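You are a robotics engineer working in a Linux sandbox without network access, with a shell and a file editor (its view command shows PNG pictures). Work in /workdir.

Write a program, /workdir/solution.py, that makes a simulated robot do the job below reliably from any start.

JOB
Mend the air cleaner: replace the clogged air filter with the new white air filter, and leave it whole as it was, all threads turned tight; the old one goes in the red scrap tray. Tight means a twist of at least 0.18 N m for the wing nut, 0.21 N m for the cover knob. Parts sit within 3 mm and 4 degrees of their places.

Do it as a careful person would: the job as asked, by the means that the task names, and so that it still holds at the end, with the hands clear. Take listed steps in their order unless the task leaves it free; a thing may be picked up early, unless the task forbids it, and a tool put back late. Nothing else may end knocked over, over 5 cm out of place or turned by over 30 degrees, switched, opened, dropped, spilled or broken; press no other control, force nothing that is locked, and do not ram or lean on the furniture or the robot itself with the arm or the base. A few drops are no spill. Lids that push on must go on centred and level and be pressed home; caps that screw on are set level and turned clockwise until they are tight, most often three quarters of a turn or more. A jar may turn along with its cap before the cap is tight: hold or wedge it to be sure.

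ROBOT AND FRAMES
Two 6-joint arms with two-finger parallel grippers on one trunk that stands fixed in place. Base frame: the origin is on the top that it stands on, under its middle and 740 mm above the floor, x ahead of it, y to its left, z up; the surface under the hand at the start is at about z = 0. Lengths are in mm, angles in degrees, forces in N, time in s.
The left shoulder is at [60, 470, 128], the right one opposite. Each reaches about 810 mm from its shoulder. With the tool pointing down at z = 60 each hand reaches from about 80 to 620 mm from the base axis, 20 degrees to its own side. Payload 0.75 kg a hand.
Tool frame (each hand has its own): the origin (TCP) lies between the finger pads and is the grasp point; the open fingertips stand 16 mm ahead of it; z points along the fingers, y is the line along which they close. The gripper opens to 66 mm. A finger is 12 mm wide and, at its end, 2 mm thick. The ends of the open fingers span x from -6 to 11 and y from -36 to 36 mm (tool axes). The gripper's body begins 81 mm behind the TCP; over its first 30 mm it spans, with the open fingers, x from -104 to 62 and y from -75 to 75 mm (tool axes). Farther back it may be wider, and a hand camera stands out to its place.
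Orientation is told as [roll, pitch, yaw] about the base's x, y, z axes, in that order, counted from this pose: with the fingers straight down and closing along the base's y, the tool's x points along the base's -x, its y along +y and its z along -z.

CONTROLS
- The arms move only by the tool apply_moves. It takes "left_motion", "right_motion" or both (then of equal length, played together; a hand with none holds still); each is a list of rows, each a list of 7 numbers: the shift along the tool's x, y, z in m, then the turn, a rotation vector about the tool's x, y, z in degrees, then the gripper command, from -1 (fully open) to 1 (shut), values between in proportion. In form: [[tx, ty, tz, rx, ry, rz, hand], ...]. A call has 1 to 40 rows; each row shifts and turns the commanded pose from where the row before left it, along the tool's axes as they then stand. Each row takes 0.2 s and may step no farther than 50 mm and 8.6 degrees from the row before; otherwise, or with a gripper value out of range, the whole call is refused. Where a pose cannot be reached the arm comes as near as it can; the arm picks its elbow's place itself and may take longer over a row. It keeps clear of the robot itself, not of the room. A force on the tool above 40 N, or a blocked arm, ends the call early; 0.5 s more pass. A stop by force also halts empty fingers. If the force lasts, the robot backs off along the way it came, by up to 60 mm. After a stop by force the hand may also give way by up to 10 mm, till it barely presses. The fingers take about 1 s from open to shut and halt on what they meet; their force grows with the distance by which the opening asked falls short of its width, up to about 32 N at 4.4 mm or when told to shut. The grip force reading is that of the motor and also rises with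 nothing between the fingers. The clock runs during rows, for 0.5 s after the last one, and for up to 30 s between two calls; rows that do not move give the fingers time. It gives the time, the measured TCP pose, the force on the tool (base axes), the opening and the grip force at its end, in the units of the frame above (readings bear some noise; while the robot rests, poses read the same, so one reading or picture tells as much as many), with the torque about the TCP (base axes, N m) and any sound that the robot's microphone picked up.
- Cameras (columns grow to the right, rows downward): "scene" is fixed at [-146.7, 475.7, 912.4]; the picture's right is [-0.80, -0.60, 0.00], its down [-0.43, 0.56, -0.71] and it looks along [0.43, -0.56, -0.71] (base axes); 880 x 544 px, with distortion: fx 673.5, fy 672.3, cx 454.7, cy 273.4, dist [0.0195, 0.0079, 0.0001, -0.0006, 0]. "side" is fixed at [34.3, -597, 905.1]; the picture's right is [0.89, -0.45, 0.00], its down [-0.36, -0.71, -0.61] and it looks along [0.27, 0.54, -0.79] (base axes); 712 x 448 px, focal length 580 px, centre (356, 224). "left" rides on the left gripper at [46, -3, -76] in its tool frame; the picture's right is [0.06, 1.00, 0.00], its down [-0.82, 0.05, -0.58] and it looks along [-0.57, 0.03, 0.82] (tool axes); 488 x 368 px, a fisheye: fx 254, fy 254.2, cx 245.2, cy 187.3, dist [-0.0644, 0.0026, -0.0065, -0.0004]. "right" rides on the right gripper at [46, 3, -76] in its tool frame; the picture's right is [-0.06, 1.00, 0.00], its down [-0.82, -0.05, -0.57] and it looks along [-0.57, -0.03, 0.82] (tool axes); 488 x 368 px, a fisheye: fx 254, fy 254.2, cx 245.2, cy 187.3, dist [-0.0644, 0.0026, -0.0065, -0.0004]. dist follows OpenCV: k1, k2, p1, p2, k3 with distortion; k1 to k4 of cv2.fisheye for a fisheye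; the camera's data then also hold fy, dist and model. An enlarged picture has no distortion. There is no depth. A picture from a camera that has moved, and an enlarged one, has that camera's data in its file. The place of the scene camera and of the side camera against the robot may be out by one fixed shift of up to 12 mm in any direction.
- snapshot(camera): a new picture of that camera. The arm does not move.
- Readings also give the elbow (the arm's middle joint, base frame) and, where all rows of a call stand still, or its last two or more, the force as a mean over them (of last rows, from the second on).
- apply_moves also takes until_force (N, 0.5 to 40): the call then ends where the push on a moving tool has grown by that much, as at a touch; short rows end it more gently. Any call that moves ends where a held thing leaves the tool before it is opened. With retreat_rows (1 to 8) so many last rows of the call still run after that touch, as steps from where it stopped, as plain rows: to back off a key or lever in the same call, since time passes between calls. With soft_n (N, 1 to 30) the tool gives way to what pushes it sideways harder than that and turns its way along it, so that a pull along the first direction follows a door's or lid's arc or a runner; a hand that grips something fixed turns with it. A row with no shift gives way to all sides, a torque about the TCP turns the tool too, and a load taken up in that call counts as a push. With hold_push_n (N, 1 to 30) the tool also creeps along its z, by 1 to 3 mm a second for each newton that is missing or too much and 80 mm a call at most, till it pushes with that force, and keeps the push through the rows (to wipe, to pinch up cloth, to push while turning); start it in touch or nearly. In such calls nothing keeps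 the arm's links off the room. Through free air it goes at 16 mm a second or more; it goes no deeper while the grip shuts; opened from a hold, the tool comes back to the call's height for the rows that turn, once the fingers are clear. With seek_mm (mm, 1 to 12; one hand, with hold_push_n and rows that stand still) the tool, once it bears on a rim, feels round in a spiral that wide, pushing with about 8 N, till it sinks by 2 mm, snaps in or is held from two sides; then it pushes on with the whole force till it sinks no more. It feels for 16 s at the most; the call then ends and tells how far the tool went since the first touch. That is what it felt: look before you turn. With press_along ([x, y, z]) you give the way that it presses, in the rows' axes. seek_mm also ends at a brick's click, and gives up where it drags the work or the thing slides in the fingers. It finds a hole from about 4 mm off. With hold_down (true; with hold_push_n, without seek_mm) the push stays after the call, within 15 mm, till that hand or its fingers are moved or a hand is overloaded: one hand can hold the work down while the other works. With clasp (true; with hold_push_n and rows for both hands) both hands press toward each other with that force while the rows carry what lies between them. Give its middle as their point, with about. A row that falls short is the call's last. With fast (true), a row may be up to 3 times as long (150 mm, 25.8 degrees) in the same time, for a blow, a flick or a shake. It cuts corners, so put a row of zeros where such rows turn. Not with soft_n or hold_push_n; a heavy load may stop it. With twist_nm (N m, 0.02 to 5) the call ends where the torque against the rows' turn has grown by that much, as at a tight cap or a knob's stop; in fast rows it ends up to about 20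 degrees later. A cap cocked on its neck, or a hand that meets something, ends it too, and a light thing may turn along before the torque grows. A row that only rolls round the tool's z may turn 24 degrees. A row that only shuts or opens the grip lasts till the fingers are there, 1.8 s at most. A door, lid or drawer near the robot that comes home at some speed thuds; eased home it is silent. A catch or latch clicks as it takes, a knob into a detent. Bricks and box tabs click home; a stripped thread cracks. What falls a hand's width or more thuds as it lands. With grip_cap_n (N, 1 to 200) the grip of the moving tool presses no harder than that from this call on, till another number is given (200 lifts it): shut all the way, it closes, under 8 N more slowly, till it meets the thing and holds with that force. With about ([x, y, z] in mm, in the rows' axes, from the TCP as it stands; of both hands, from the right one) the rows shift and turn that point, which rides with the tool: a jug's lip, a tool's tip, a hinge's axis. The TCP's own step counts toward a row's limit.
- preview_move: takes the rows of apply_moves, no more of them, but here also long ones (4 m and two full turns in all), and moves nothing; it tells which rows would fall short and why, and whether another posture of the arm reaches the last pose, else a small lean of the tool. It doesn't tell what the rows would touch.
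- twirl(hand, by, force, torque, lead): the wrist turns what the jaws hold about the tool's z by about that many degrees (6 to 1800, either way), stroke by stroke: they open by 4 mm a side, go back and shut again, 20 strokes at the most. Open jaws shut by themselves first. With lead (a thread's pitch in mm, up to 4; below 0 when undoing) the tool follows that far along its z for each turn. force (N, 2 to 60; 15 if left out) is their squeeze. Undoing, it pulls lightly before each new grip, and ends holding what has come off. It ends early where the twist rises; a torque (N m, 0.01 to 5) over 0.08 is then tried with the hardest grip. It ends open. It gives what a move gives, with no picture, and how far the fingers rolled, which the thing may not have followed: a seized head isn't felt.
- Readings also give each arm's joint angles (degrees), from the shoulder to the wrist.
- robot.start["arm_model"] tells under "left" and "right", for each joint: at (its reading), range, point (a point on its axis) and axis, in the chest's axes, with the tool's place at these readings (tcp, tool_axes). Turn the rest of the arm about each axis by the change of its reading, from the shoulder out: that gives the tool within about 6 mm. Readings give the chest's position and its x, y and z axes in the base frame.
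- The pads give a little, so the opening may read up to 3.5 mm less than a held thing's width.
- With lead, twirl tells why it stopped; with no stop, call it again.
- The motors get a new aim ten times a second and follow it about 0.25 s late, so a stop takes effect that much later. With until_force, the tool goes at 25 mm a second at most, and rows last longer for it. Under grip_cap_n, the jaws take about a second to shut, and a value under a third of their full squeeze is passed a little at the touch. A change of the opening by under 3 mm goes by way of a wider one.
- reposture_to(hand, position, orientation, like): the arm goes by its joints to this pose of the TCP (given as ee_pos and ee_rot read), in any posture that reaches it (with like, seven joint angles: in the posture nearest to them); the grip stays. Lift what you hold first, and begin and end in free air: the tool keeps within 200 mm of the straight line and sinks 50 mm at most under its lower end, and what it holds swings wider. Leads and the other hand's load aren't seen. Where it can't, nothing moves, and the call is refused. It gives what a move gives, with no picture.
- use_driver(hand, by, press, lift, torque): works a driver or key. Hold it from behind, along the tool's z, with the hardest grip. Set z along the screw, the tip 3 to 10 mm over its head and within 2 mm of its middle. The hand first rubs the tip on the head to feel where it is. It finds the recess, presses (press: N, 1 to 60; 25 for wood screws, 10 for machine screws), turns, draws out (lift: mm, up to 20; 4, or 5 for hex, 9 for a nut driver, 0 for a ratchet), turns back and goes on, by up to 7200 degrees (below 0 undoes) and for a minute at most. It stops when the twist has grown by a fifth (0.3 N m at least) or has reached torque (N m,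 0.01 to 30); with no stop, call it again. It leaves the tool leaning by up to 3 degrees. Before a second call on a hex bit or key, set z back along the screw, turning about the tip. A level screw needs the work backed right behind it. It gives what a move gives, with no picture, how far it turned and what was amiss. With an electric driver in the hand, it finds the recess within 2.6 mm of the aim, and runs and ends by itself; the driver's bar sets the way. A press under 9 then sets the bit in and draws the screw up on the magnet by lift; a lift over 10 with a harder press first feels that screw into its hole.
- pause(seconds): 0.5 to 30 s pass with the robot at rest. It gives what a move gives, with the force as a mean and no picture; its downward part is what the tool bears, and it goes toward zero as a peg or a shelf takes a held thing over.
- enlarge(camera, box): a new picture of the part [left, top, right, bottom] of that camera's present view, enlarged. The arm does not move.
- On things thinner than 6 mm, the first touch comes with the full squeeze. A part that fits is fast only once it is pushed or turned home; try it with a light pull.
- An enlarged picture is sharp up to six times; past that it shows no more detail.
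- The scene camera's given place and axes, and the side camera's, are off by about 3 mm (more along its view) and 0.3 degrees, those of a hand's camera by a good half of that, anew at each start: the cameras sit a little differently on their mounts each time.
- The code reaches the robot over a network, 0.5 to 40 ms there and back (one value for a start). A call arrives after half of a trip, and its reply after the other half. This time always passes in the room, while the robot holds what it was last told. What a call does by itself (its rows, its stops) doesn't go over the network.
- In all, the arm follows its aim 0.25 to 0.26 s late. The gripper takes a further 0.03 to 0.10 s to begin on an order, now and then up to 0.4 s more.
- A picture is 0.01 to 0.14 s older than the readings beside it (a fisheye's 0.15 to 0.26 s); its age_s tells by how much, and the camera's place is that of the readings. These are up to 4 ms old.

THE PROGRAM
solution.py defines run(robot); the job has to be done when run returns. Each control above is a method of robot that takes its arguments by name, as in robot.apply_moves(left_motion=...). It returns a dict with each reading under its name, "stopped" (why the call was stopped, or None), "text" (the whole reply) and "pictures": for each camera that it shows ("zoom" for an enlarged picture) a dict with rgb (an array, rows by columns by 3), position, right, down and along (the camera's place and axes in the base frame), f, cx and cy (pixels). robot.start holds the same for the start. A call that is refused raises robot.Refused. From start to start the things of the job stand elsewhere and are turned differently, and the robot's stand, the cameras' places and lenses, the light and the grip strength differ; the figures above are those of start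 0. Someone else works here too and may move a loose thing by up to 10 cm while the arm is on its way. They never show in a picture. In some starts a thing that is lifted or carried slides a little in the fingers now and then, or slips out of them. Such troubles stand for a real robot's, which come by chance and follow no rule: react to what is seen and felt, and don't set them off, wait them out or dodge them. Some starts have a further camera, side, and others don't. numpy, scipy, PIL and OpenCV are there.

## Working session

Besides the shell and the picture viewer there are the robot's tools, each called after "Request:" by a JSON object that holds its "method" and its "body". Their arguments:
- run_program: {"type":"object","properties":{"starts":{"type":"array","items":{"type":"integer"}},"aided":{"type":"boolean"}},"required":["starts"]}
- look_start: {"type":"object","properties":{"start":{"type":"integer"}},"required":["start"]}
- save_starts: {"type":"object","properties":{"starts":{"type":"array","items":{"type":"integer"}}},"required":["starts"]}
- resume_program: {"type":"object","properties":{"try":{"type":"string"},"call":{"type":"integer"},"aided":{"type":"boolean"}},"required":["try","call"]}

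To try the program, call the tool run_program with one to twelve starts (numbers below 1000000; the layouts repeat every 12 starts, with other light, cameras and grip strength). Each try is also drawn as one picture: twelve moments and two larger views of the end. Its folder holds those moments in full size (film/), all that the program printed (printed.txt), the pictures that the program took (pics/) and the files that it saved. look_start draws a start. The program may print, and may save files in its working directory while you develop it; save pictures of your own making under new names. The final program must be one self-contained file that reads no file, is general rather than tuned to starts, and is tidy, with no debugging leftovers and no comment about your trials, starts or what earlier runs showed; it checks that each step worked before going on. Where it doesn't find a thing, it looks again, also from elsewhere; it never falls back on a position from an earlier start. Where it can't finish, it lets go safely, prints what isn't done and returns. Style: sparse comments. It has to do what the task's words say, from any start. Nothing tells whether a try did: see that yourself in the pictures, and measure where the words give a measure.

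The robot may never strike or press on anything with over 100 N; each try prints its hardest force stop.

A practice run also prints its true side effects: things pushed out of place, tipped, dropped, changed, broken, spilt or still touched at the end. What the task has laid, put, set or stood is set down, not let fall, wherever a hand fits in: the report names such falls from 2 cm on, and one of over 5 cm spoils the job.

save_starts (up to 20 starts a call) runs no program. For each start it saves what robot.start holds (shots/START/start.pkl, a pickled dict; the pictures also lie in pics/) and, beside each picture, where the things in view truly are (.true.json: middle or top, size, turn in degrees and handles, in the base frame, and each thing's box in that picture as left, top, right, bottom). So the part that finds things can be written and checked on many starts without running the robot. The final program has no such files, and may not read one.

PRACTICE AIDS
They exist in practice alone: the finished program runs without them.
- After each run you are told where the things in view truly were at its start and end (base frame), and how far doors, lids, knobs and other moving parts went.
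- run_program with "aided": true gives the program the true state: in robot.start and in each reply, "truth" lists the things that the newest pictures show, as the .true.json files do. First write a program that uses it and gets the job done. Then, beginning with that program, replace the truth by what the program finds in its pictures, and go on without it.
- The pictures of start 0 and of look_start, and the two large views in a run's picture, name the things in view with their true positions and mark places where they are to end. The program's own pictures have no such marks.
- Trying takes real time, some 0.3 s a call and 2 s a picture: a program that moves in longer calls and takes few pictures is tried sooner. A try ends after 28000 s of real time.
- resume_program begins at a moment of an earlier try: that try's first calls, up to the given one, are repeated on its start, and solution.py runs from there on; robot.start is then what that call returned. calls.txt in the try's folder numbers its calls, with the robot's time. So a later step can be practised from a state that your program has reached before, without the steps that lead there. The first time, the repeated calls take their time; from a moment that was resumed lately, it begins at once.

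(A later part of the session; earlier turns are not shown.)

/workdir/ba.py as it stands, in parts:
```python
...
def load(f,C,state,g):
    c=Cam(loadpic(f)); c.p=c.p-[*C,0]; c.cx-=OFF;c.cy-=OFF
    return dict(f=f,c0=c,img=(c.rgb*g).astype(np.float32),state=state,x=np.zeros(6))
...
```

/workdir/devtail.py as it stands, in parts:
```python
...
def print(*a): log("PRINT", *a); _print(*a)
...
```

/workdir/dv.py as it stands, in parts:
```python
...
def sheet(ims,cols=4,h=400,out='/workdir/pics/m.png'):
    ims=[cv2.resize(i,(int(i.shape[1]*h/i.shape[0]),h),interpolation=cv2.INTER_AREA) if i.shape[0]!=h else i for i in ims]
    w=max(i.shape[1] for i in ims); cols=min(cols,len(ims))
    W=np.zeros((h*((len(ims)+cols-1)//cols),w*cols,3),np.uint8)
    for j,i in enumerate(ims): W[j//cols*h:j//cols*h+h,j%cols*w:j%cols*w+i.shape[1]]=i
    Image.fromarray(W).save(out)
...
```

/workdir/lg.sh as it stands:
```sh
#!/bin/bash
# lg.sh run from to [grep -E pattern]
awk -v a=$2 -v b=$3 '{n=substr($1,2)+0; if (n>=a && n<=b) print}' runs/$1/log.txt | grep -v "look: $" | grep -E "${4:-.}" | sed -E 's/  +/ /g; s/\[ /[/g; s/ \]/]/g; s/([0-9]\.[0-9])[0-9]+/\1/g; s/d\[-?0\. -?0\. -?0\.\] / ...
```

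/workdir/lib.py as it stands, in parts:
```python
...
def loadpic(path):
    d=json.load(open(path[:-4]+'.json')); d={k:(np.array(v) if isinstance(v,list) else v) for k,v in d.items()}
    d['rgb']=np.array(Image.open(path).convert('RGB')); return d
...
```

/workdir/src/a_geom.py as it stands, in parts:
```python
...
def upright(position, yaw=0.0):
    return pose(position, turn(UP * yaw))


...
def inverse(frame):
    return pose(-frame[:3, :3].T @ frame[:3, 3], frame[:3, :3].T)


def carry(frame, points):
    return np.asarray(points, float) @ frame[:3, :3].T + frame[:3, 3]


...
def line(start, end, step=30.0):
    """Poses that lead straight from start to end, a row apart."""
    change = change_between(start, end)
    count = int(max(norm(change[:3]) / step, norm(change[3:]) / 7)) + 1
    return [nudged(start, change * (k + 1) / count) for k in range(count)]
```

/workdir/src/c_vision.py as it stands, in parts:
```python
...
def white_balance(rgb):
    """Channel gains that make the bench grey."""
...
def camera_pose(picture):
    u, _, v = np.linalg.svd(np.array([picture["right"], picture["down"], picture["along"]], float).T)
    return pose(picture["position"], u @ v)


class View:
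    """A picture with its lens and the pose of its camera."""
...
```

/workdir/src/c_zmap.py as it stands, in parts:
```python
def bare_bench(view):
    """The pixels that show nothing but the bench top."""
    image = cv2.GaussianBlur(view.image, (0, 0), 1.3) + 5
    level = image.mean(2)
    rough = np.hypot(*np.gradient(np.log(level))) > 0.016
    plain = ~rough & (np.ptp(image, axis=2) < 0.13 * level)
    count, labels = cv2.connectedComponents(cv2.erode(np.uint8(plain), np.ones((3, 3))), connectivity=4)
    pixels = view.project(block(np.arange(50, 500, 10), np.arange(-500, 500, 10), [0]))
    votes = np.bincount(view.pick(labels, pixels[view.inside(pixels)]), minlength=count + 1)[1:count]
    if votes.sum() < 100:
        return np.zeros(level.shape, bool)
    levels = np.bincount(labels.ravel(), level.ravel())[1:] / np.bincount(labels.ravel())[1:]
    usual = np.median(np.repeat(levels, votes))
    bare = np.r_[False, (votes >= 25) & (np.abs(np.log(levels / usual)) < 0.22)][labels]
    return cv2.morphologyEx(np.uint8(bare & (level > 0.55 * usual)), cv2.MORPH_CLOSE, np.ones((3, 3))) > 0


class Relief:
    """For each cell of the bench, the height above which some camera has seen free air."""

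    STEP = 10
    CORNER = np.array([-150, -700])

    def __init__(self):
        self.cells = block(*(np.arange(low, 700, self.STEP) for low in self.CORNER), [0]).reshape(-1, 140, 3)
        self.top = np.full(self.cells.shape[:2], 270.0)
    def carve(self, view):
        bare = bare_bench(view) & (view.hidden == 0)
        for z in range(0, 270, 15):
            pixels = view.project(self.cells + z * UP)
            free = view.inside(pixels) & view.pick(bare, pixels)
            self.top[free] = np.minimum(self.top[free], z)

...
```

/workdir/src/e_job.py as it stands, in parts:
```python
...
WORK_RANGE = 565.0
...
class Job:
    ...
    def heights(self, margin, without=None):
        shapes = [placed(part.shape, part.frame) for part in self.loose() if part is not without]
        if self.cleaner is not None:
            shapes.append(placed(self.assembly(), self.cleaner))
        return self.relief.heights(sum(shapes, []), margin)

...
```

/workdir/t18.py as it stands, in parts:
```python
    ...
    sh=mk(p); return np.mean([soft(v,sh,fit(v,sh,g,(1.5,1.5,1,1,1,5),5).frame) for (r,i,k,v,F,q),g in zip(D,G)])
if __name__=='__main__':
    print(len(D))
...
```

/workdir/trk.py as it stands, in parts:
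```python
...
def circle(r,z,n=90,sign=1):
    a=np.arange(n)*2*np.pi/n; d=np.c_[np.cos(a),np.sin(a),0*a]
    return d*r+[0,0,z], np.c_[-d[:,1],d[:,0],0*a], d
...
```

View /workdir/runs/017_start1/film.png

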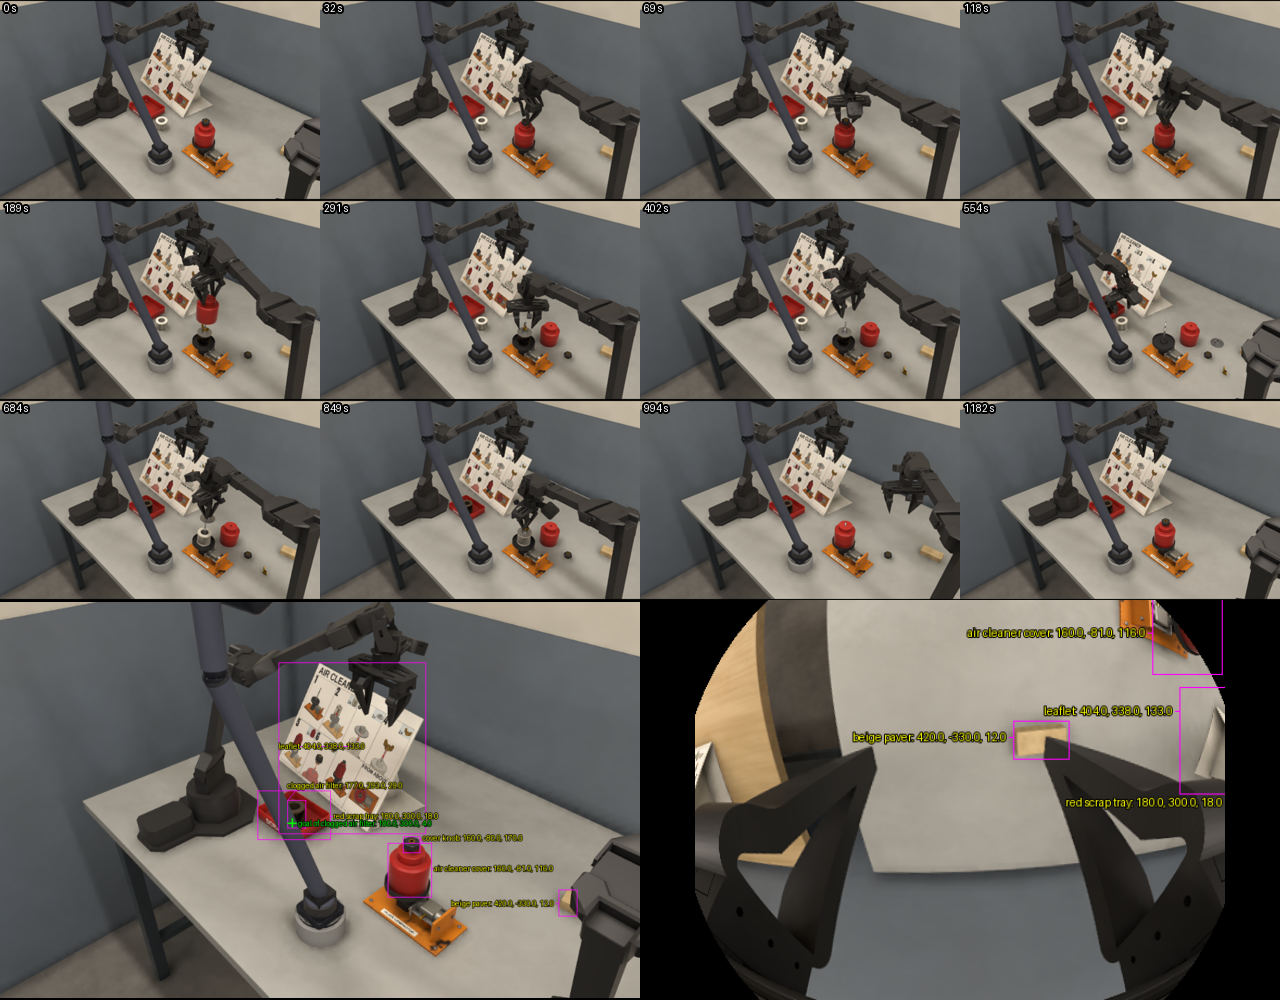

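```bash
cd /workdir && W=200 ./lg.sh 017_start1 419 466; python3 - <<'E'
import pickle,glob
for f in sorted(glob.glob('/workdir/runs/017_start1/fits/04[0-7]*.pkl')):
    t=pickle.load(open(f,'rb'))['truth'].get('leaflet')
    print(f[-8:],t['centre'],end='; ')
E
```

```text
[419 563] l 1 p[135.7,147.4,44.2] q6 -42.5 F[1.3,-1.0,10.9] T-9 w51.9 
[420 564] l 3 d[0.2 -0.1 -20.] p[134.6,152.7,53.6] q6 -42.5 F[1.6,-0.2,-5.3] T-5 w51.9 
[420 564] free_place: [340. 20. 0.]
[420 564] > set_down left 
[421 566] l 10 d[8.1 -6.6 -235.8] p[132.4,156.5,294.7] q6 -42.5 F[-0.8,5.5,-5.1] T-8 w51.2 
[422 567] l 2 r-41 p[132.3,155.6,295.6] q6 -2.1 F[-0.4,1.4,-1.1] T0 w51.2 
[423 570] l 10 d[-196.4 148.1 28.4] r-19 p[338.7,16.6,295.5] q6 -1.5 F[-5.0,9.2,-7.6] T-1 w51.2 
[424 572] l 7 d[20.8 -4.8 153.4] r1 p[339.5,15.6,141.2] q6 -1.5 F[-7.6,11.4,-4.4] T-1 w51.2 
[425 573] l 13 d[-5.1 -1.3 54.8] {'until_force': 8} p[339.5,16.1,124.3] q6 -1.6 F[-1.7,5.6,-3.7] T-3 w51.2 STOP4 the force on the tool changed by as much as was asked
[426 574] l 9 d[-3.5 -0.9 37.9] {'until_force': 8} p[339.9,15.1,120.9] q6 -1.6 F[-3.8,7.9,-3.2] T-1 w51.2 STOP3 the force on the tool changed by as much as was asked
[427 575] l 8 d[-3.2 -0.8 34.5] {'until_force': 8} p[340.0,15.3,116.9] q6 -1.6 F[-1.5,4.7,-2.5] T2 w51.2 STOP3 the force on the tool changed by as much as was asked
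[428 576] l 8 d[-2.8 -0.7 30.6] {'until_force': 8} p[340.1,15.3,113.3] q6 -1.6 F[-1.0,0.7,-1.6] T0 w51.2 STOP2 the force on the tool changed by as much as was asked
[429 577] l 7 d[-2.5 -0.6 27.0] {'until_force': 8} p[340.0,15.7,108.8] q6 -1.6 F[-3.1,5.3,-3.6] T0 w51.2 STOP2 the force on the tool changed by as much as was asked
[430 578] l 6 d[-2.1 -0.5 22.5] {'until_force': 8} p[339.8,15.6,104.8] q6 -1.6 F[0.6,-0.8,-1.9] T2 w51.2 STOP3 the force on the tool changed by as much as was asked
[430 578] feel: False z 104.8 foot 61.0
[432 580] look: in hand [-7.2 -11.1 63.6] tilt [6.1 6.9] yaw 60.3 q57/121 (wide) TRUE [339.0,24.0] foot 38.0 yaw 130.0 tilt 4
[433 581] l 5 d[-10.4 -1.2 21.0] p[345.1,8.4,93.1] q6 -1.5 F[1.0,-3.1,2.2] T1 w51.2 
[434 583] l 5 d[-1.8 0.3 7.2] p[346.4,9.6,77.3] q6 -1.1 F[4.9,-8.6,1.5] T4 w51.2 
[435 584] l 6 d[0.5 -0.7 -8.4] p[344.8,9.4,77.2] q6 -1.4 F[3.0,-2.6,-2.6] T-2 w51.2 
[436 586] l 6 d[-0.2 0.7 -8.5] p[346.0,7.3,84.9] q6 -1.1 F[9.7,-15.9,1.9] T2 w51.2 
[436 586] approach: miss [-0.0 0.8 0.7 0.1 0.0 -0.2] lag [1.1 -1.7 7.2 -1.1 -0.9 -0.1]
[437 588] l 12 d[-6.5 -1.7 49.5] {'until_force': 5.0} p[346.3,6.9,65.6] q6 -1.0 F[1.8,-3.0,1.2] T-2 w51.2 STOP8 the force on the tool changed by as much as was asked
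[438 589] l 8 d[-4.0 -1.0 30.4] {'until_force': 5.0} p[345.9,6.8,66.0] q6 -1.0 F[-3.9,6.3,-2.0] T-4 w51.2 STOP3 the force on the tool changed by as much as was asked
[438 589] feel: True z 66.0 foot 2.0
[439 590] l 1 p[345.7,7.0,63.9] q6 -1.0 F[5.0,-7.8,1.7] T1 w66.0 
[440 592] l 6 d[6.7 1.7 -50.5] p[345.8,6.7,119.8] q6 -1.2 F[-4.7,7.9,-1.6] T3 w66.0 
[440 592] > pick_up right new filter
[440 592] > sight right new filter
[440 592] > retreat left
[441 594] l 5 d[-7.1 5.7 -164.3] r-1 p[346.6,5.7,269.9] q6 -0.9 F[0.8,-1.9,-1.9] T2 w66.0 
[442 595] l 3 r-61 p[347.4,4.7,275.9] q6 59.9 F[8.0,-12.3,6.6] T-1 w66.0 
[443 596] l 5 d[71.4 100.2 -79.5] r2 p[268.7,112.8,336.1] q6 59.5 F[5.3,-8.8,5.9] T6 w66.0 
[444 597] l 1 p[267.8,113.8,335.8] q6 59.7 F[4.5,-7.3,3.4] T0 w66.0 
[445 598] r 2 r-29 p[297.8,-473.7,323.7] q6 -33.4 F[-1.4,0.7,-1.0] T-5 w66.0 
[446 601] r 15 d[-412.3 204.7 114.4] r-60 p[336.0,15.7,258.1] q6 -32.0 F[-4.2,-7.6,-4.7] T2 w66.0 
[447 603] r 5 d[20.2 14.5 143.8] p[336.8,16.7,115.7] q6 -32.2 F[-2.4,-2.7,0.6] T3 w66.0 
[448 604] r 4 d[0.0 0.2 14.4] {'until_force': 8} p[337.0,17.2,97.7] q6 -32.0 F[2.3,3.4,2.3] T0 w66.0 
[448 604] feel: False z 99.1
[450 605] spot: new filter [350.1 23.8 -0.2] tilt [-1.3 -0.8] yaw -2.0 q73/144 (wide) TRUE [344.0,18.0] foot 0.0 yaw 130.0 tilt 0
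[451 606] r 1 r16 p[337.0,16.8,95.4] q6 -16.5 F[3.2,5.3,3.6] T9 w66.0 
[452 608] r 5 d[-8.4 -7.9 29.9] r1 p[347.0,23.1,69.9] q6 -15.8 F[0.6,1.8,2.3] T-4 w66.0 
[453 609] r 5 d[1.4 1.7 -0.4] p[344.0,21.9,65.9] q6 -15.6 F[3.9,5.5,1.8] T-5 w66.0 
[454 611] r 5 d[-0.3 -0.9 -4.4] p[345.3,21.5,66.6] q6 -15.7 F[4.7,9.0,1.6] T-2 w66.0 
[455 612] r 5 d[-0.4 0.4 -3.7] p[345.2,22.4,68.6] q6 -15.7 F[5.5,9.3,1.0] T0 w66.0 
[455 612] approach: miss [-0.2 -0.3 1.7 0.1 -0.0 -0.0] lag [0.0 -1.1 3.9 1.2 -0.0 -0.4]
[456 614] r 7 d[0.4 0.4 26.2] {'until_force': 8} p[345.3,22.1,45.3] q6 -15.7 F[3.7,7.0,1.6] T0 w66.0 
[457 615] r 2 d[0.0 0.0 2.9] {'until_force': 8} p[345.7,22.7,45.2] q6 -15.7 F[1.3,2.7,1.4] T2 w66.0 
[458 616] r 2 d[0.0 0.0 2.8] {'until_force': 8} p[345.8,23.0,42.9] q6 -15.8 F[2.5,3.6,3.0] T-1 w66.0 
[458 616] feel: False z 44.3
[459 617] r 1 p[345.2,21.6,42.7] q6 -15.6 F[-5.4,-10.4,0.6] T-1 w52.7 
[460 618] r 3 d[-0.3 -0.3 -19.9] p[344.9,20.7,54.2] q6 -15.6 F[-3.6,-3.8,-2.9] T-1 w52.7 
[460 618] > put_on new filter
[461 621] r 9 d[-33.7 -12.8 -211.9] p[344.9,21.3,279.4] q6 -15.6 F[-2.5,-4.5,-2.7] T-5 w52.7 
[462 623] r 9 d[112.6 167.4 -35.3] r-17 p[164.4,-70.3,273.4] q6 -16.7 F[3.1,9.8,3.2] T-4 w52.7 
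[463 624] r 2 d[-0.1 0.2 32.1] p[163.2,-73.5,241.3] q6 -16.6 F[1.7,9.2,2.3] T-4 w52.7 
[465 625] look: in hand [1.7 2.2 44.3] tilt [-1.1 -0.7] yaw -105.0 q44/115 (wide) TRUE [162.0,-79.0] foot 197.0 yaw 147.0 tilt 2
[465 625] observe: err [5.6 4.9 1.4 0.1 1.1 -2.8] q91/122 held [1.1 1.8 198.5] tilt [-0.4 0.6] yaw 15.2
[466 627] r 5 d[1.2 0.0 18.0] p[162.2,-74.6,223.6] q6 -16.3 F[2.1,8.9,2.3] T-5 w52.7 
0401.pkl [396.0, 327.0, 133.0]; 0407.pkl [396.0, 327.0, 133.0]; 0414.pkl [396.0, 327.0, 133.0]; 0432.pkl [396.0, 327.0, 133.0]; 0450.pkl [396.0, 327.0, 133.0]; 0465.pkl [404.0, 338.0, 133.0]; 0471.pkl [404.0, 338.0, 133.0]; 0477.pkl [404.0, 338.0, 133.0]; 
```

```bash
cd /workdir && cat dv.py; grep -h free_place runs/017_start*/log.txt | awk '{$1="";$2="";print}' | tr '\n' ' ' | sed 's/free_place://g; s/  */ /g'; echo; for r in runs/017_start*; do echo -n "$r: "; grep free_place $r/log.txt | sed -E 's/.*free_place: //; s/ +/ /g; s/\. 0\.\]/]/; s/\.//g' | tr '\n' ' '; echo; done; ls runs/017_start1/states
```

```text
import glob,json,pickle,sys,time
_src=''.join(open(f).read() for f in sorted(glob.glob('/workdir/src/*.py')))
exec(_src)
from PIL import Image
from lib import loadpic, rpy2R
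np.set_printoptions(precision=2,suppress=True,linewidth=170)
def overlay(view,items,scale=1.0):
    hidden=view.hidden
    im=(255*(np.clip(view.image,0,255)/255)**.75).astype(np.uint8); im[hidden>0,2]=120
    im=cv2.resize(im,None,fx=scale,fy=scale,interpolation=cv2.INTER_CUBIC)
    for shape,frame in items:
        p,px,n,c=model_edges(view,shape,frame)
        if not len(p): continue
        o,s=nearest_edges(view,px,n,c,3)
        for u,oo,ss in zip(px,o,s):
            cv2.circle(im,tuple(int(x) for x in ((u+.5)*scale-.5)*8),7,(0,255,0) if abs(oo)<1 and ss>1.5 else (0,80,255),-1,cv2.LINE_AA,3)
    return im
def sheet(ims,cols=4,h=400,out='/workdir/pics/m.png'):
    ims=[cv2.resize(i,(int(i.shape[1]*h/i.shape[0]),h),interpolation=cv2.INTER_AREA) if i.shape[0]!=h else i for i in ims]
    w=max(i.shape[1] for i in ims); cols=min(cols,len(ims))
    W=np.zeros((h*((len(ims)+cols-1)//cols),w*cols,3),np.uint8)
    for j,i in enumerate(ims): W[j//cols*h:j//cols*h+h,j%cols*w:j%cols*w+i.shape[1]]=i
    Image.fromarray(W).save(out)
def vload(f,g):
    p=loadpic(f); return View(p,g,camera_pose(p))
def show(F): return f'{F[:3,3]} {turn_vector(F[:3,:3])}'
 [ 290. -210. 0.] [ 310. -100. 0.] [ 270. -300. 0.] [ 390. -190. 0.] [340. 20. 0.] [340. 20. 0.] [120. 130. 0.] [390. 30. 0.] [110. 220. 0.] [170. 180. 0.] [ 130. -230. 0.] [ 120. -120. 0.] [ 310. -300. 0.] [ 410. -140. 0.] [200. 70. 0.] [200. 70. 0.] [200. 70. 0.] [200. 70. 0.] [ 200. -220. 0.] [150. 40. 0.] [ 290. -200. 0.] [ 320. -100. 0.] [120. -80. 0.] [120. -70. 0.] [240. 20. 0.] [ 110. -210. 0.] [ 400. -330. 0.] [ 330. -500. 0.] [ 190. -140. 0.] [130. 60. 0.] [420. 80. 0.] [280. 450. 0.] [370. 170. 0.] [480. 120. 0.] [ 110. -240. 0.] [ 280. -500. 0.] [ 170. -110. 0.] [ 250. -130. 0.] [180. -20. 0.] [ 220. -290. 0.] [160.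 -60. 0.] [ 280. -220. 0.] [ 260. -140. 0.] [160. 60. 0.] [120. 120. 0.] [220. 190. 0.] [100. 250. 0.] [360. 190. 0.] [390. 180. 0.] [ 200. -270. 0.] [ 260. -180. 0.] [ 380. -300. 0.] [ 290. -300. 0.] [130. 70. 0.] [ 260. -170. 0.] [ 260. -280. 0.] [260. -70. 0.] [ 340. -190. 0.] [210. 20. 0.] 
runs/017_start1: [ 290 -210] [ 310 -100] [ 270 -300] [ 390 -190] [340 20] [340 20] 
runs/017_start10: [120 130] [390 30] [110 220] [170 180] 
runs/017_start11: [ 130 -230] [ 120 -120] [ 310 -300] [ 410 -140] [200 70] [200 70] [200 70] [200 70] 
runs/017_start2: [ 200 -220] [150 40] [ 290 -200] [ 320 -100] [120 -80] [120 -70] [240 20] 
runs/017_start24: [ 110 -210] [ 400 -330] [ 330 -500] [ 190 -140] [130 60] 
runs/017_start3: [420 80] [280 450] [370 170] [480 120] 
runs/017_start4: [ 110 -240] [ 280 -500] [ 170 -110] [ 250 -130] [180 -20] 
runs/017_start5: [ 220 -290] [160 -60] [ 280 -220] [ 260 -140] [160 60] 
runs/017_start6: [120 120] [220 190] [100 250] [360 190] 
runs/017_start7: [390 180] 
runs/017_start8: [ 200 -270] [ 260 -180] [ 380 -300] [ 290 -300] [130 70] 
runs/017_start9: [ 260 -170] [ 260 -280] [260 -70] [ 340 -190] [210 20] 
0025.z
0127.z
0154.z
0296.z
0327.z
0407.z
0490.z
0524.z
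0698.z
0740.z
```

```bash
cd /workdir && cat > t20.py <<'E'
"""t20.py run state... : relief maps"""
from dv import *
import zlib
_PARTS = ("new", "old", "plate", "nut", "cover", "knob", "tray")
def load(run,st):
    d=pickle.loads(zlib.decompress(open(f'/workdir/runs/{run}/states/{int(st):04d}.z','rb').read()))
    class R: start=d['start']
    j=Job(R)
    for n in _PARTS: getattr(j, n).frame = d["frames"][n]
    j.mounted = [getattr(j, n) for n in d["mounted"]]; j.relief.top = np.float64(d["top"]); j.cleaner = d["cleaner"]; j.worker = j.hands[d["worker"]]
    for h, s in zip(j.hands, d["hands"]): vars(h).update(s, part=s["part"] and getattr(j, s["part"]))
    return j
def drawmap(j,title=''):
    top=j.heights(0)(j.relief.cells)
    im=cv2.applyColorMap(np.uint8(top/270*255),cv2.COLORMAP_TURBO)[::-1,::-1,::-1].copy(); im[top[::-1,::-1]==0]=255
    im=cv2.resize(im,None,fx=5,fy=5,interpolation=cv2.INTER_NEAREST)
    P=lambda x,y:(int((695-y)/2),int((695-x)/2))
    for x in range(0,700,100): cv2.line(im,P(x,-700),P(x,700),(150,150,150),1)
    for y in range(-600,700,100): cv2.line(im,P(-150,y),P(700,y),(150,150,150) if y else (0,0,0),1)
    for h in j.hands: cv2.circle(im,P(*h.shoulder[:2]),int(WORK_RANGE/2),(255,0,255),1)
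    cv2.putText(im,title,(3,16),0,.6,(255,255,255),2)
    return im,P
if __name__=='__main__':
    ims=[]
    for a in sys.argv[1:]:
        if 'start' in a: run=a
        else: ims.append(drawmap(load(run,a),run+' '+a)[0])
    sheet(ims,2,425)
E
python3 t20.py 017_start1 327 407 017_start2 $(ls runs/017_start2/states | sed -n 5p | cut -c1-4) 017_start8 $(ls runs/017_start8/states | sed -n 5p | cut -c1-4) 017_start9 $(ls runs/017_start9/states | sed -n 5p | cut -c1-4) 017_start11 336
```

```text
(no output)
```

View /workdir/pics/m.png

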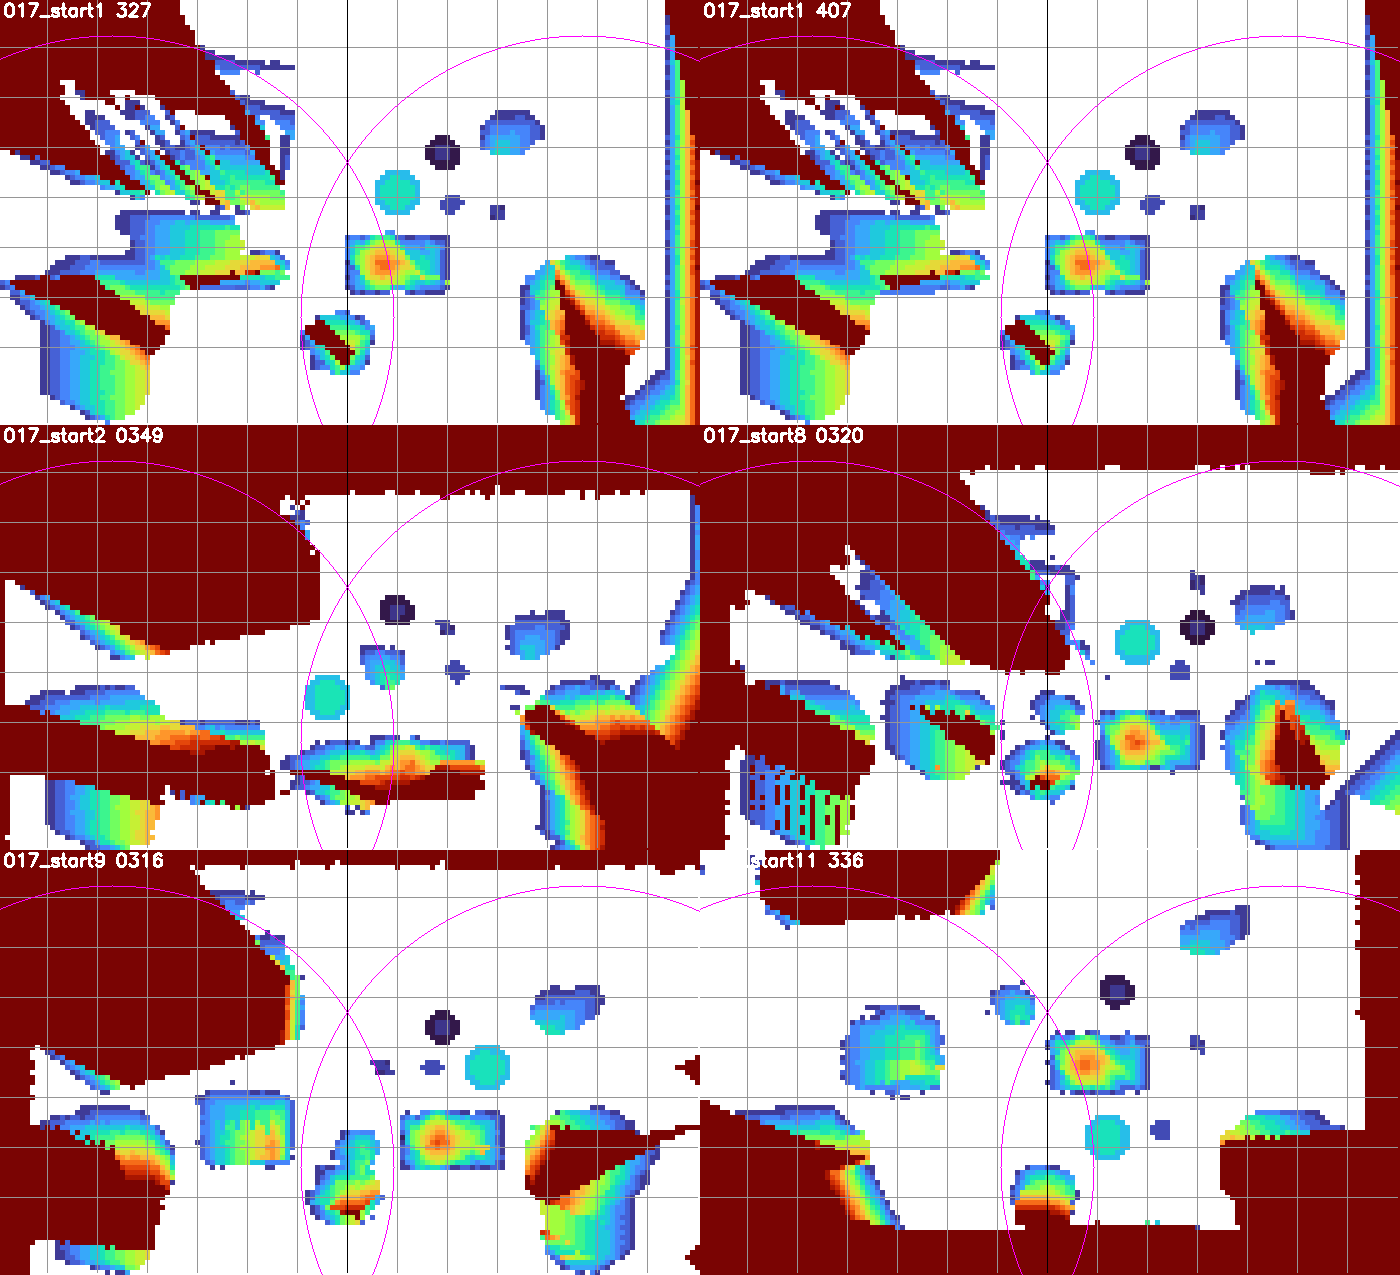

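```bash
cd /workdir && ls runs/017_start1/pics | head -24; cat lib.py | head -30; ls t1[6-9].py; cat t19.py | head -40
```

```text
000_left.json
000_left.png
000_right.json
000_right.png
000_scene.json
000_scene.png
000_side.json
000_side.png
001_scene.json
001_scene.png
002_zoom.json
002_zoom.png
003_scene.json
003_scene.png
004_zoom.json
004_zoom.png
005_scene.json
005_scene.png
006_zoom.json
006_zoom.png
011_zoom.json
011_zoom.png
012_right.json
012_right.png
import numpy as np, pickle
from scipy.spatial.transform import Rotation as Rot
np.set_printoptions(precision=2,suppress=True,linewidth=160)
DOWN=np.diag([-1.,1,-1])
def rpy2R(r): return Rot.from_euler('xyz',r,degrees=True).as_matrix()@DOWN
def R2rpy(R): return Rot.from_matrix(R@DOWN).as_euler('xyz',degrees=True)
def yawR(y): return rpy2R([0,0,y])
class Arm:
    def __init__(s,robot,side,cmd=None):
        s.r=robot; s.side=side; s.upd(robot.start); s.cp=s.p.copy(); s.cR=s.R.copy(); s.g=-1
    def upd(s,rep):
        s.rep=rep; k=s.side
        s.p=np.array(rep[k+'_ee_pos'],float); s.R=rpy2R(rep[k+'_ee_rot']); s.F=np.array(rep[k+'_force']); s.w=rep[k+'_gripper_width']; s.q=np.array(rep[k+'_joint angles'])
    def show(s,tag=''):
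        r=s.rep;k=s.side
        print(tag,'t',r['t'],'p',s.p,'rpy',R2rpy(s.R),'cmd-p',s.cp-s.p,'F',s.F,'T',r[k+'_ft_torque'],'w',s.w,r[k+'_grasp_force'],'q',s.q,r['stopped'])
    def rows(s,p,R,g=None,step=30,ang=7,n=None):
        g=s.g if g is None else g
        rv=Rot.from_matrix(s.cR.T@R).as_rotvec(degrees=True)
        n=n or int(max(1,np.ceil(np.linalg.norm(p-s.cp)/step),np.ceil(np.linalg.norm(rv)/ang)))
        out=[];Rc=s.cR.copy();d=(p-s.cp)/n;dR=Rot.from_rotvec(rv/n,degrees=True).as_matrix()
        for i in range(n):
            out.append([*(Rc.T@d/1000),*(rv/n),g]);Rc=Rc@dR
        return [[float(x) for x in r] for r in out]
    def cmd(s,p=None,R=None,g=None,step=30,ang=7,n=None,still=0,**kw):
        p=s.cp if p is None else np.array(p,float); R=s.cR if R is None else R
        rows=s.rows(p,R,g,step,ang,n)
        if g is not None: s.g=g
        rows+=[[0,0,0,0,0,0,s.g]]*still
        rep=s.r.apply_moves(**{s.side+'_motion':rows},**kw)
t16.py
t17.py
t18.py
t19.py
from t18 import *
sk=Piece(revolve((39.9,0),(39.9,64),(36.5,68)),RED); nk=Piece(revolve((26,67.5),(26,86.7),(24.5,88)),ANY); ho=Piece(revolve((4,88)),DARK)
r1=Piece(revolve((39.9,64)),ANY); r2=Piece(revolve((36.5,68)),ANY)
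S={'old':COVER,'plain':[sk,nk,ho],'sk+hole':[sk,Piece(revolve((26,86.7),(24.5,88)),RED),ho],'r1':[sk,r1,nk,ho],'rings':[sk,r1,r2,nk,ho]}
p=np.array([40,64,36.5,67.9,26.07,67.2,86.78,4]); rng=np.random.default_rng(0)
ref=[best_fit(v,mk(p),[F,*starts(F)],(3,3,3,1,1,6),4 if k=='inspect' else 12).frame for r,i,k,v,F,q in D]
for kind,sl,reach,sd in (('inspect',(1.5,1.5,3,2,2,10),12,1),('inspect',(8,8,8,2,2,10),16,3),('look',(3,3,3,2,2,6),16,1.5)):
  for n,sh in S.items():
    R=[]
    for (r,i,k,v,F,q),g in zip(D,ref):
        if k!=kind: continue
        for _ in range(6):
            m=fit(v,sh,nudged(g@pose(UP*80),rng.normal(0,1,6)*[sd,sd,sd,1,1,0])@pose(-UP*80),sl,reach); R.append((norm(carry(m.frame,UP*88)-carry(g,UP*88)),norm((m.frame-g)[:3,3]),m.quality))
    R=np.array(R); print(kind,sd,n,'top err med %.1f max %.1f; foot max %.1f; bad %d/%d q %.2f min %.2f'%(np.median(R[:,0]),R[:,0].max(),R[:,1].max(),(R[:,0]>1).sum(),len(R),R[:,2].mean(),R[:,2].min()), 'q of bad',R[R[:,0]>1,2].max(initial=0).round(2))
```

```bash
cd /workdir && cat > t21.py <<'E'
from dv import *
def views(run):
    fs=[f'/workdir/runs/{run}/pics/000_{c}.png' for c in ('scene','side')]+sorted(glob.glob(f'/workdir/runs/{run}/pics/0[0-3]*_right.png')+glob.glob(f'/workdir/runs/{run}/pics/0[0-3]*_left.png'))[2:5]
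    out=[]
    for f in fs:
        try: p=loadpic(f)
        except FileNotFoundError: continue
        out.append(View(p,white_balance(p['rgb']),camera_pose(p)))
    return out
def mark(v,b):
    im=np.uint8(np.clip(v.image,0,255)).copy(); im[b]=im[b]*[.6,1,.6]; return im
if __name__=='__main__':
    ims=[]
    for run in sys.argv[1:]:
        for v in views(run): ims.append(mark(v,bare_bench(v)))
    sheet(ims,3,330)
E
python3 t21.py 017_start1 017_start8
```

```text
(no output)
```

View /workdir/pics/m.png

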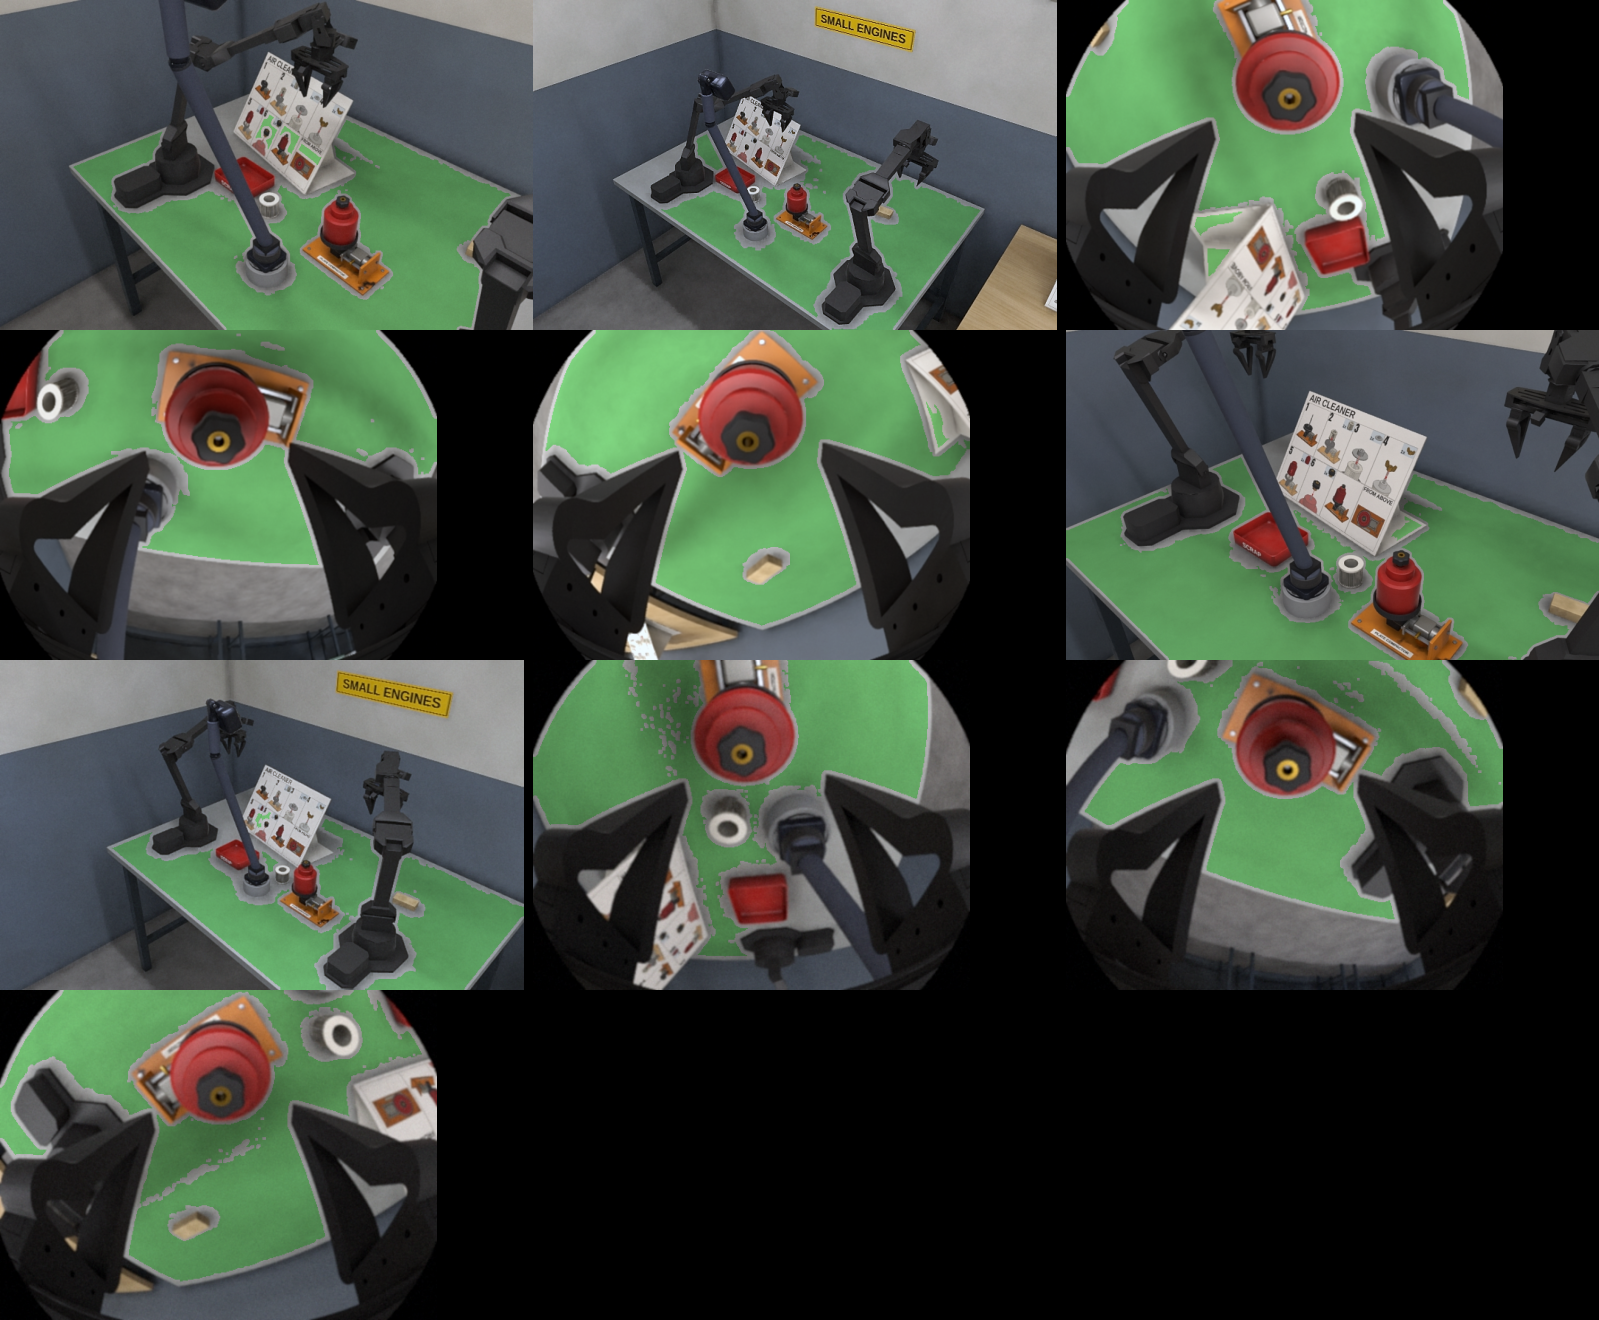

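```bash
cd /workdir && cat > t22.py <<'E'
from t21 import *
import inspect,re
def things(run):
    names={}
    for f in sorted(glob.glob(f'/workdir/runs/{run}/fits/*.pkl'))[:8]: names.update(pickle.load(open(f,'rb'))['truth'])
    return names
src=_src[_src.index('def bare_bench'):_src.index('class Relief')]
for run in sorted(os.path.basename(r) for r in glob.glob('/workdir/runs/01[67]_*')) if (os:=__import__('os')) else 0:
    L=things(run).get('leaflet'); V=views(run); out=[]
    for th in (25,60,100,150,250,400):
        exec(src.replace('votes >= 25',f'votes >= {th}'))
        r=Relief()
        for v in V: r.carve(v)
        free=(r.top[25:65,20:120]==0).mean()
        bad=-1
        if L:
            loc=carry(inverse(upright([*L['centre'][:2],0],L['yaw'])),r.cells)
            true=np.where(np.abs(loc[...,0])<190,np.clip(265*(1-np.abs(loc[...,1])/85),0,None),0)
            bad=(r.top<true-30).sum()
        out.append(f'{th}: {free:.2f}/{bad}')
    print(run,*out,sep='  ')
E
python3 t22.py
```

```text
Traceback (most recent call last):
  File "/workdir/t22.py", line 7, in <module>
    src=_src[_src.index('def bare_bench'):_src.index('class Relief')]
        ^^^^
NameError: name '_src' is not defined
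```

```bash
cd /workdir && sed -i 's/^import inspect,re/from dv import _src\nimport dv/; s/exec(src.replace(\(.*\)))$/exec(src.replace(\1),vars(dv))/' t22.py && python3 t22.py
```

```text
016_start0  25: 0.80/-1  60: 0.80/-1  100: 0.80/-1  150: 0.80/-1  250: 0.80/-1  400: 0.80/-1
017_start1  25: 0.60/398  60: 0.56/9  100: 0.56/9  150: 0.56/9  250: 0.56/9  400: 0.55/9
017_start10  25: 0.74/14  60: 0.74/14  100: 0.74/14  150: 0.74/14  250: 0.74/14  400: 0.74/14
017_start11  25: 0.80/-1  60: 0.80/-1  100: 0.80/-1  150: 0.80/-1  250: 0.80/-1  400: 0.80/-1
017_start2  25: 0.67/0  60: 0.67/0  100: 0.67/0  150: 0.67/0  250: 0.67/0  400: 0.67/0
017_start24  25: 0.68/-1  60: 0.68/-1  100: 0.67/-1  150: 0.67/-1  250: 0.67/-1  400: 0.67/-1
017_start3  25: 0.73/12  60: 0.73/12  100: 0.73/12  150: 0.73/12  250: 0.73/12  400: 0.73/12
017_start4  25: 0.81/-1  60: 0.81/-1  100: 0.81/-1  150: 0.81/-1  250: 0.81/-1  400: 0.81/-1
017_start5  25: 0.62/0  60: 0.62/0  100: 0.62/0  150: 0.62/0  250: 0.62/0  400: 0.61/0
017_start6  25: 0.79/16  60: 0.79/16  100: 0.78/16  150: 0.78/16  250: 0.78/16  400: 0.78/16
017_start7  25: 0.78/0  60: 0.78/0  100: 0.78/0  150: 0.77/0  250: 0.77/0  400: 0.77/0
017_start8  25: 0.52/92  60: 0.50/6  100: 0.50/6  150: 0.50/6  250: 0.50/6  400: 0.48/6
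017_start9  25: 0.61/0  60: 0.61/0  100: 0.61/0  150: 0.61/0  250: 0.61/0  400: 0.61/0
```

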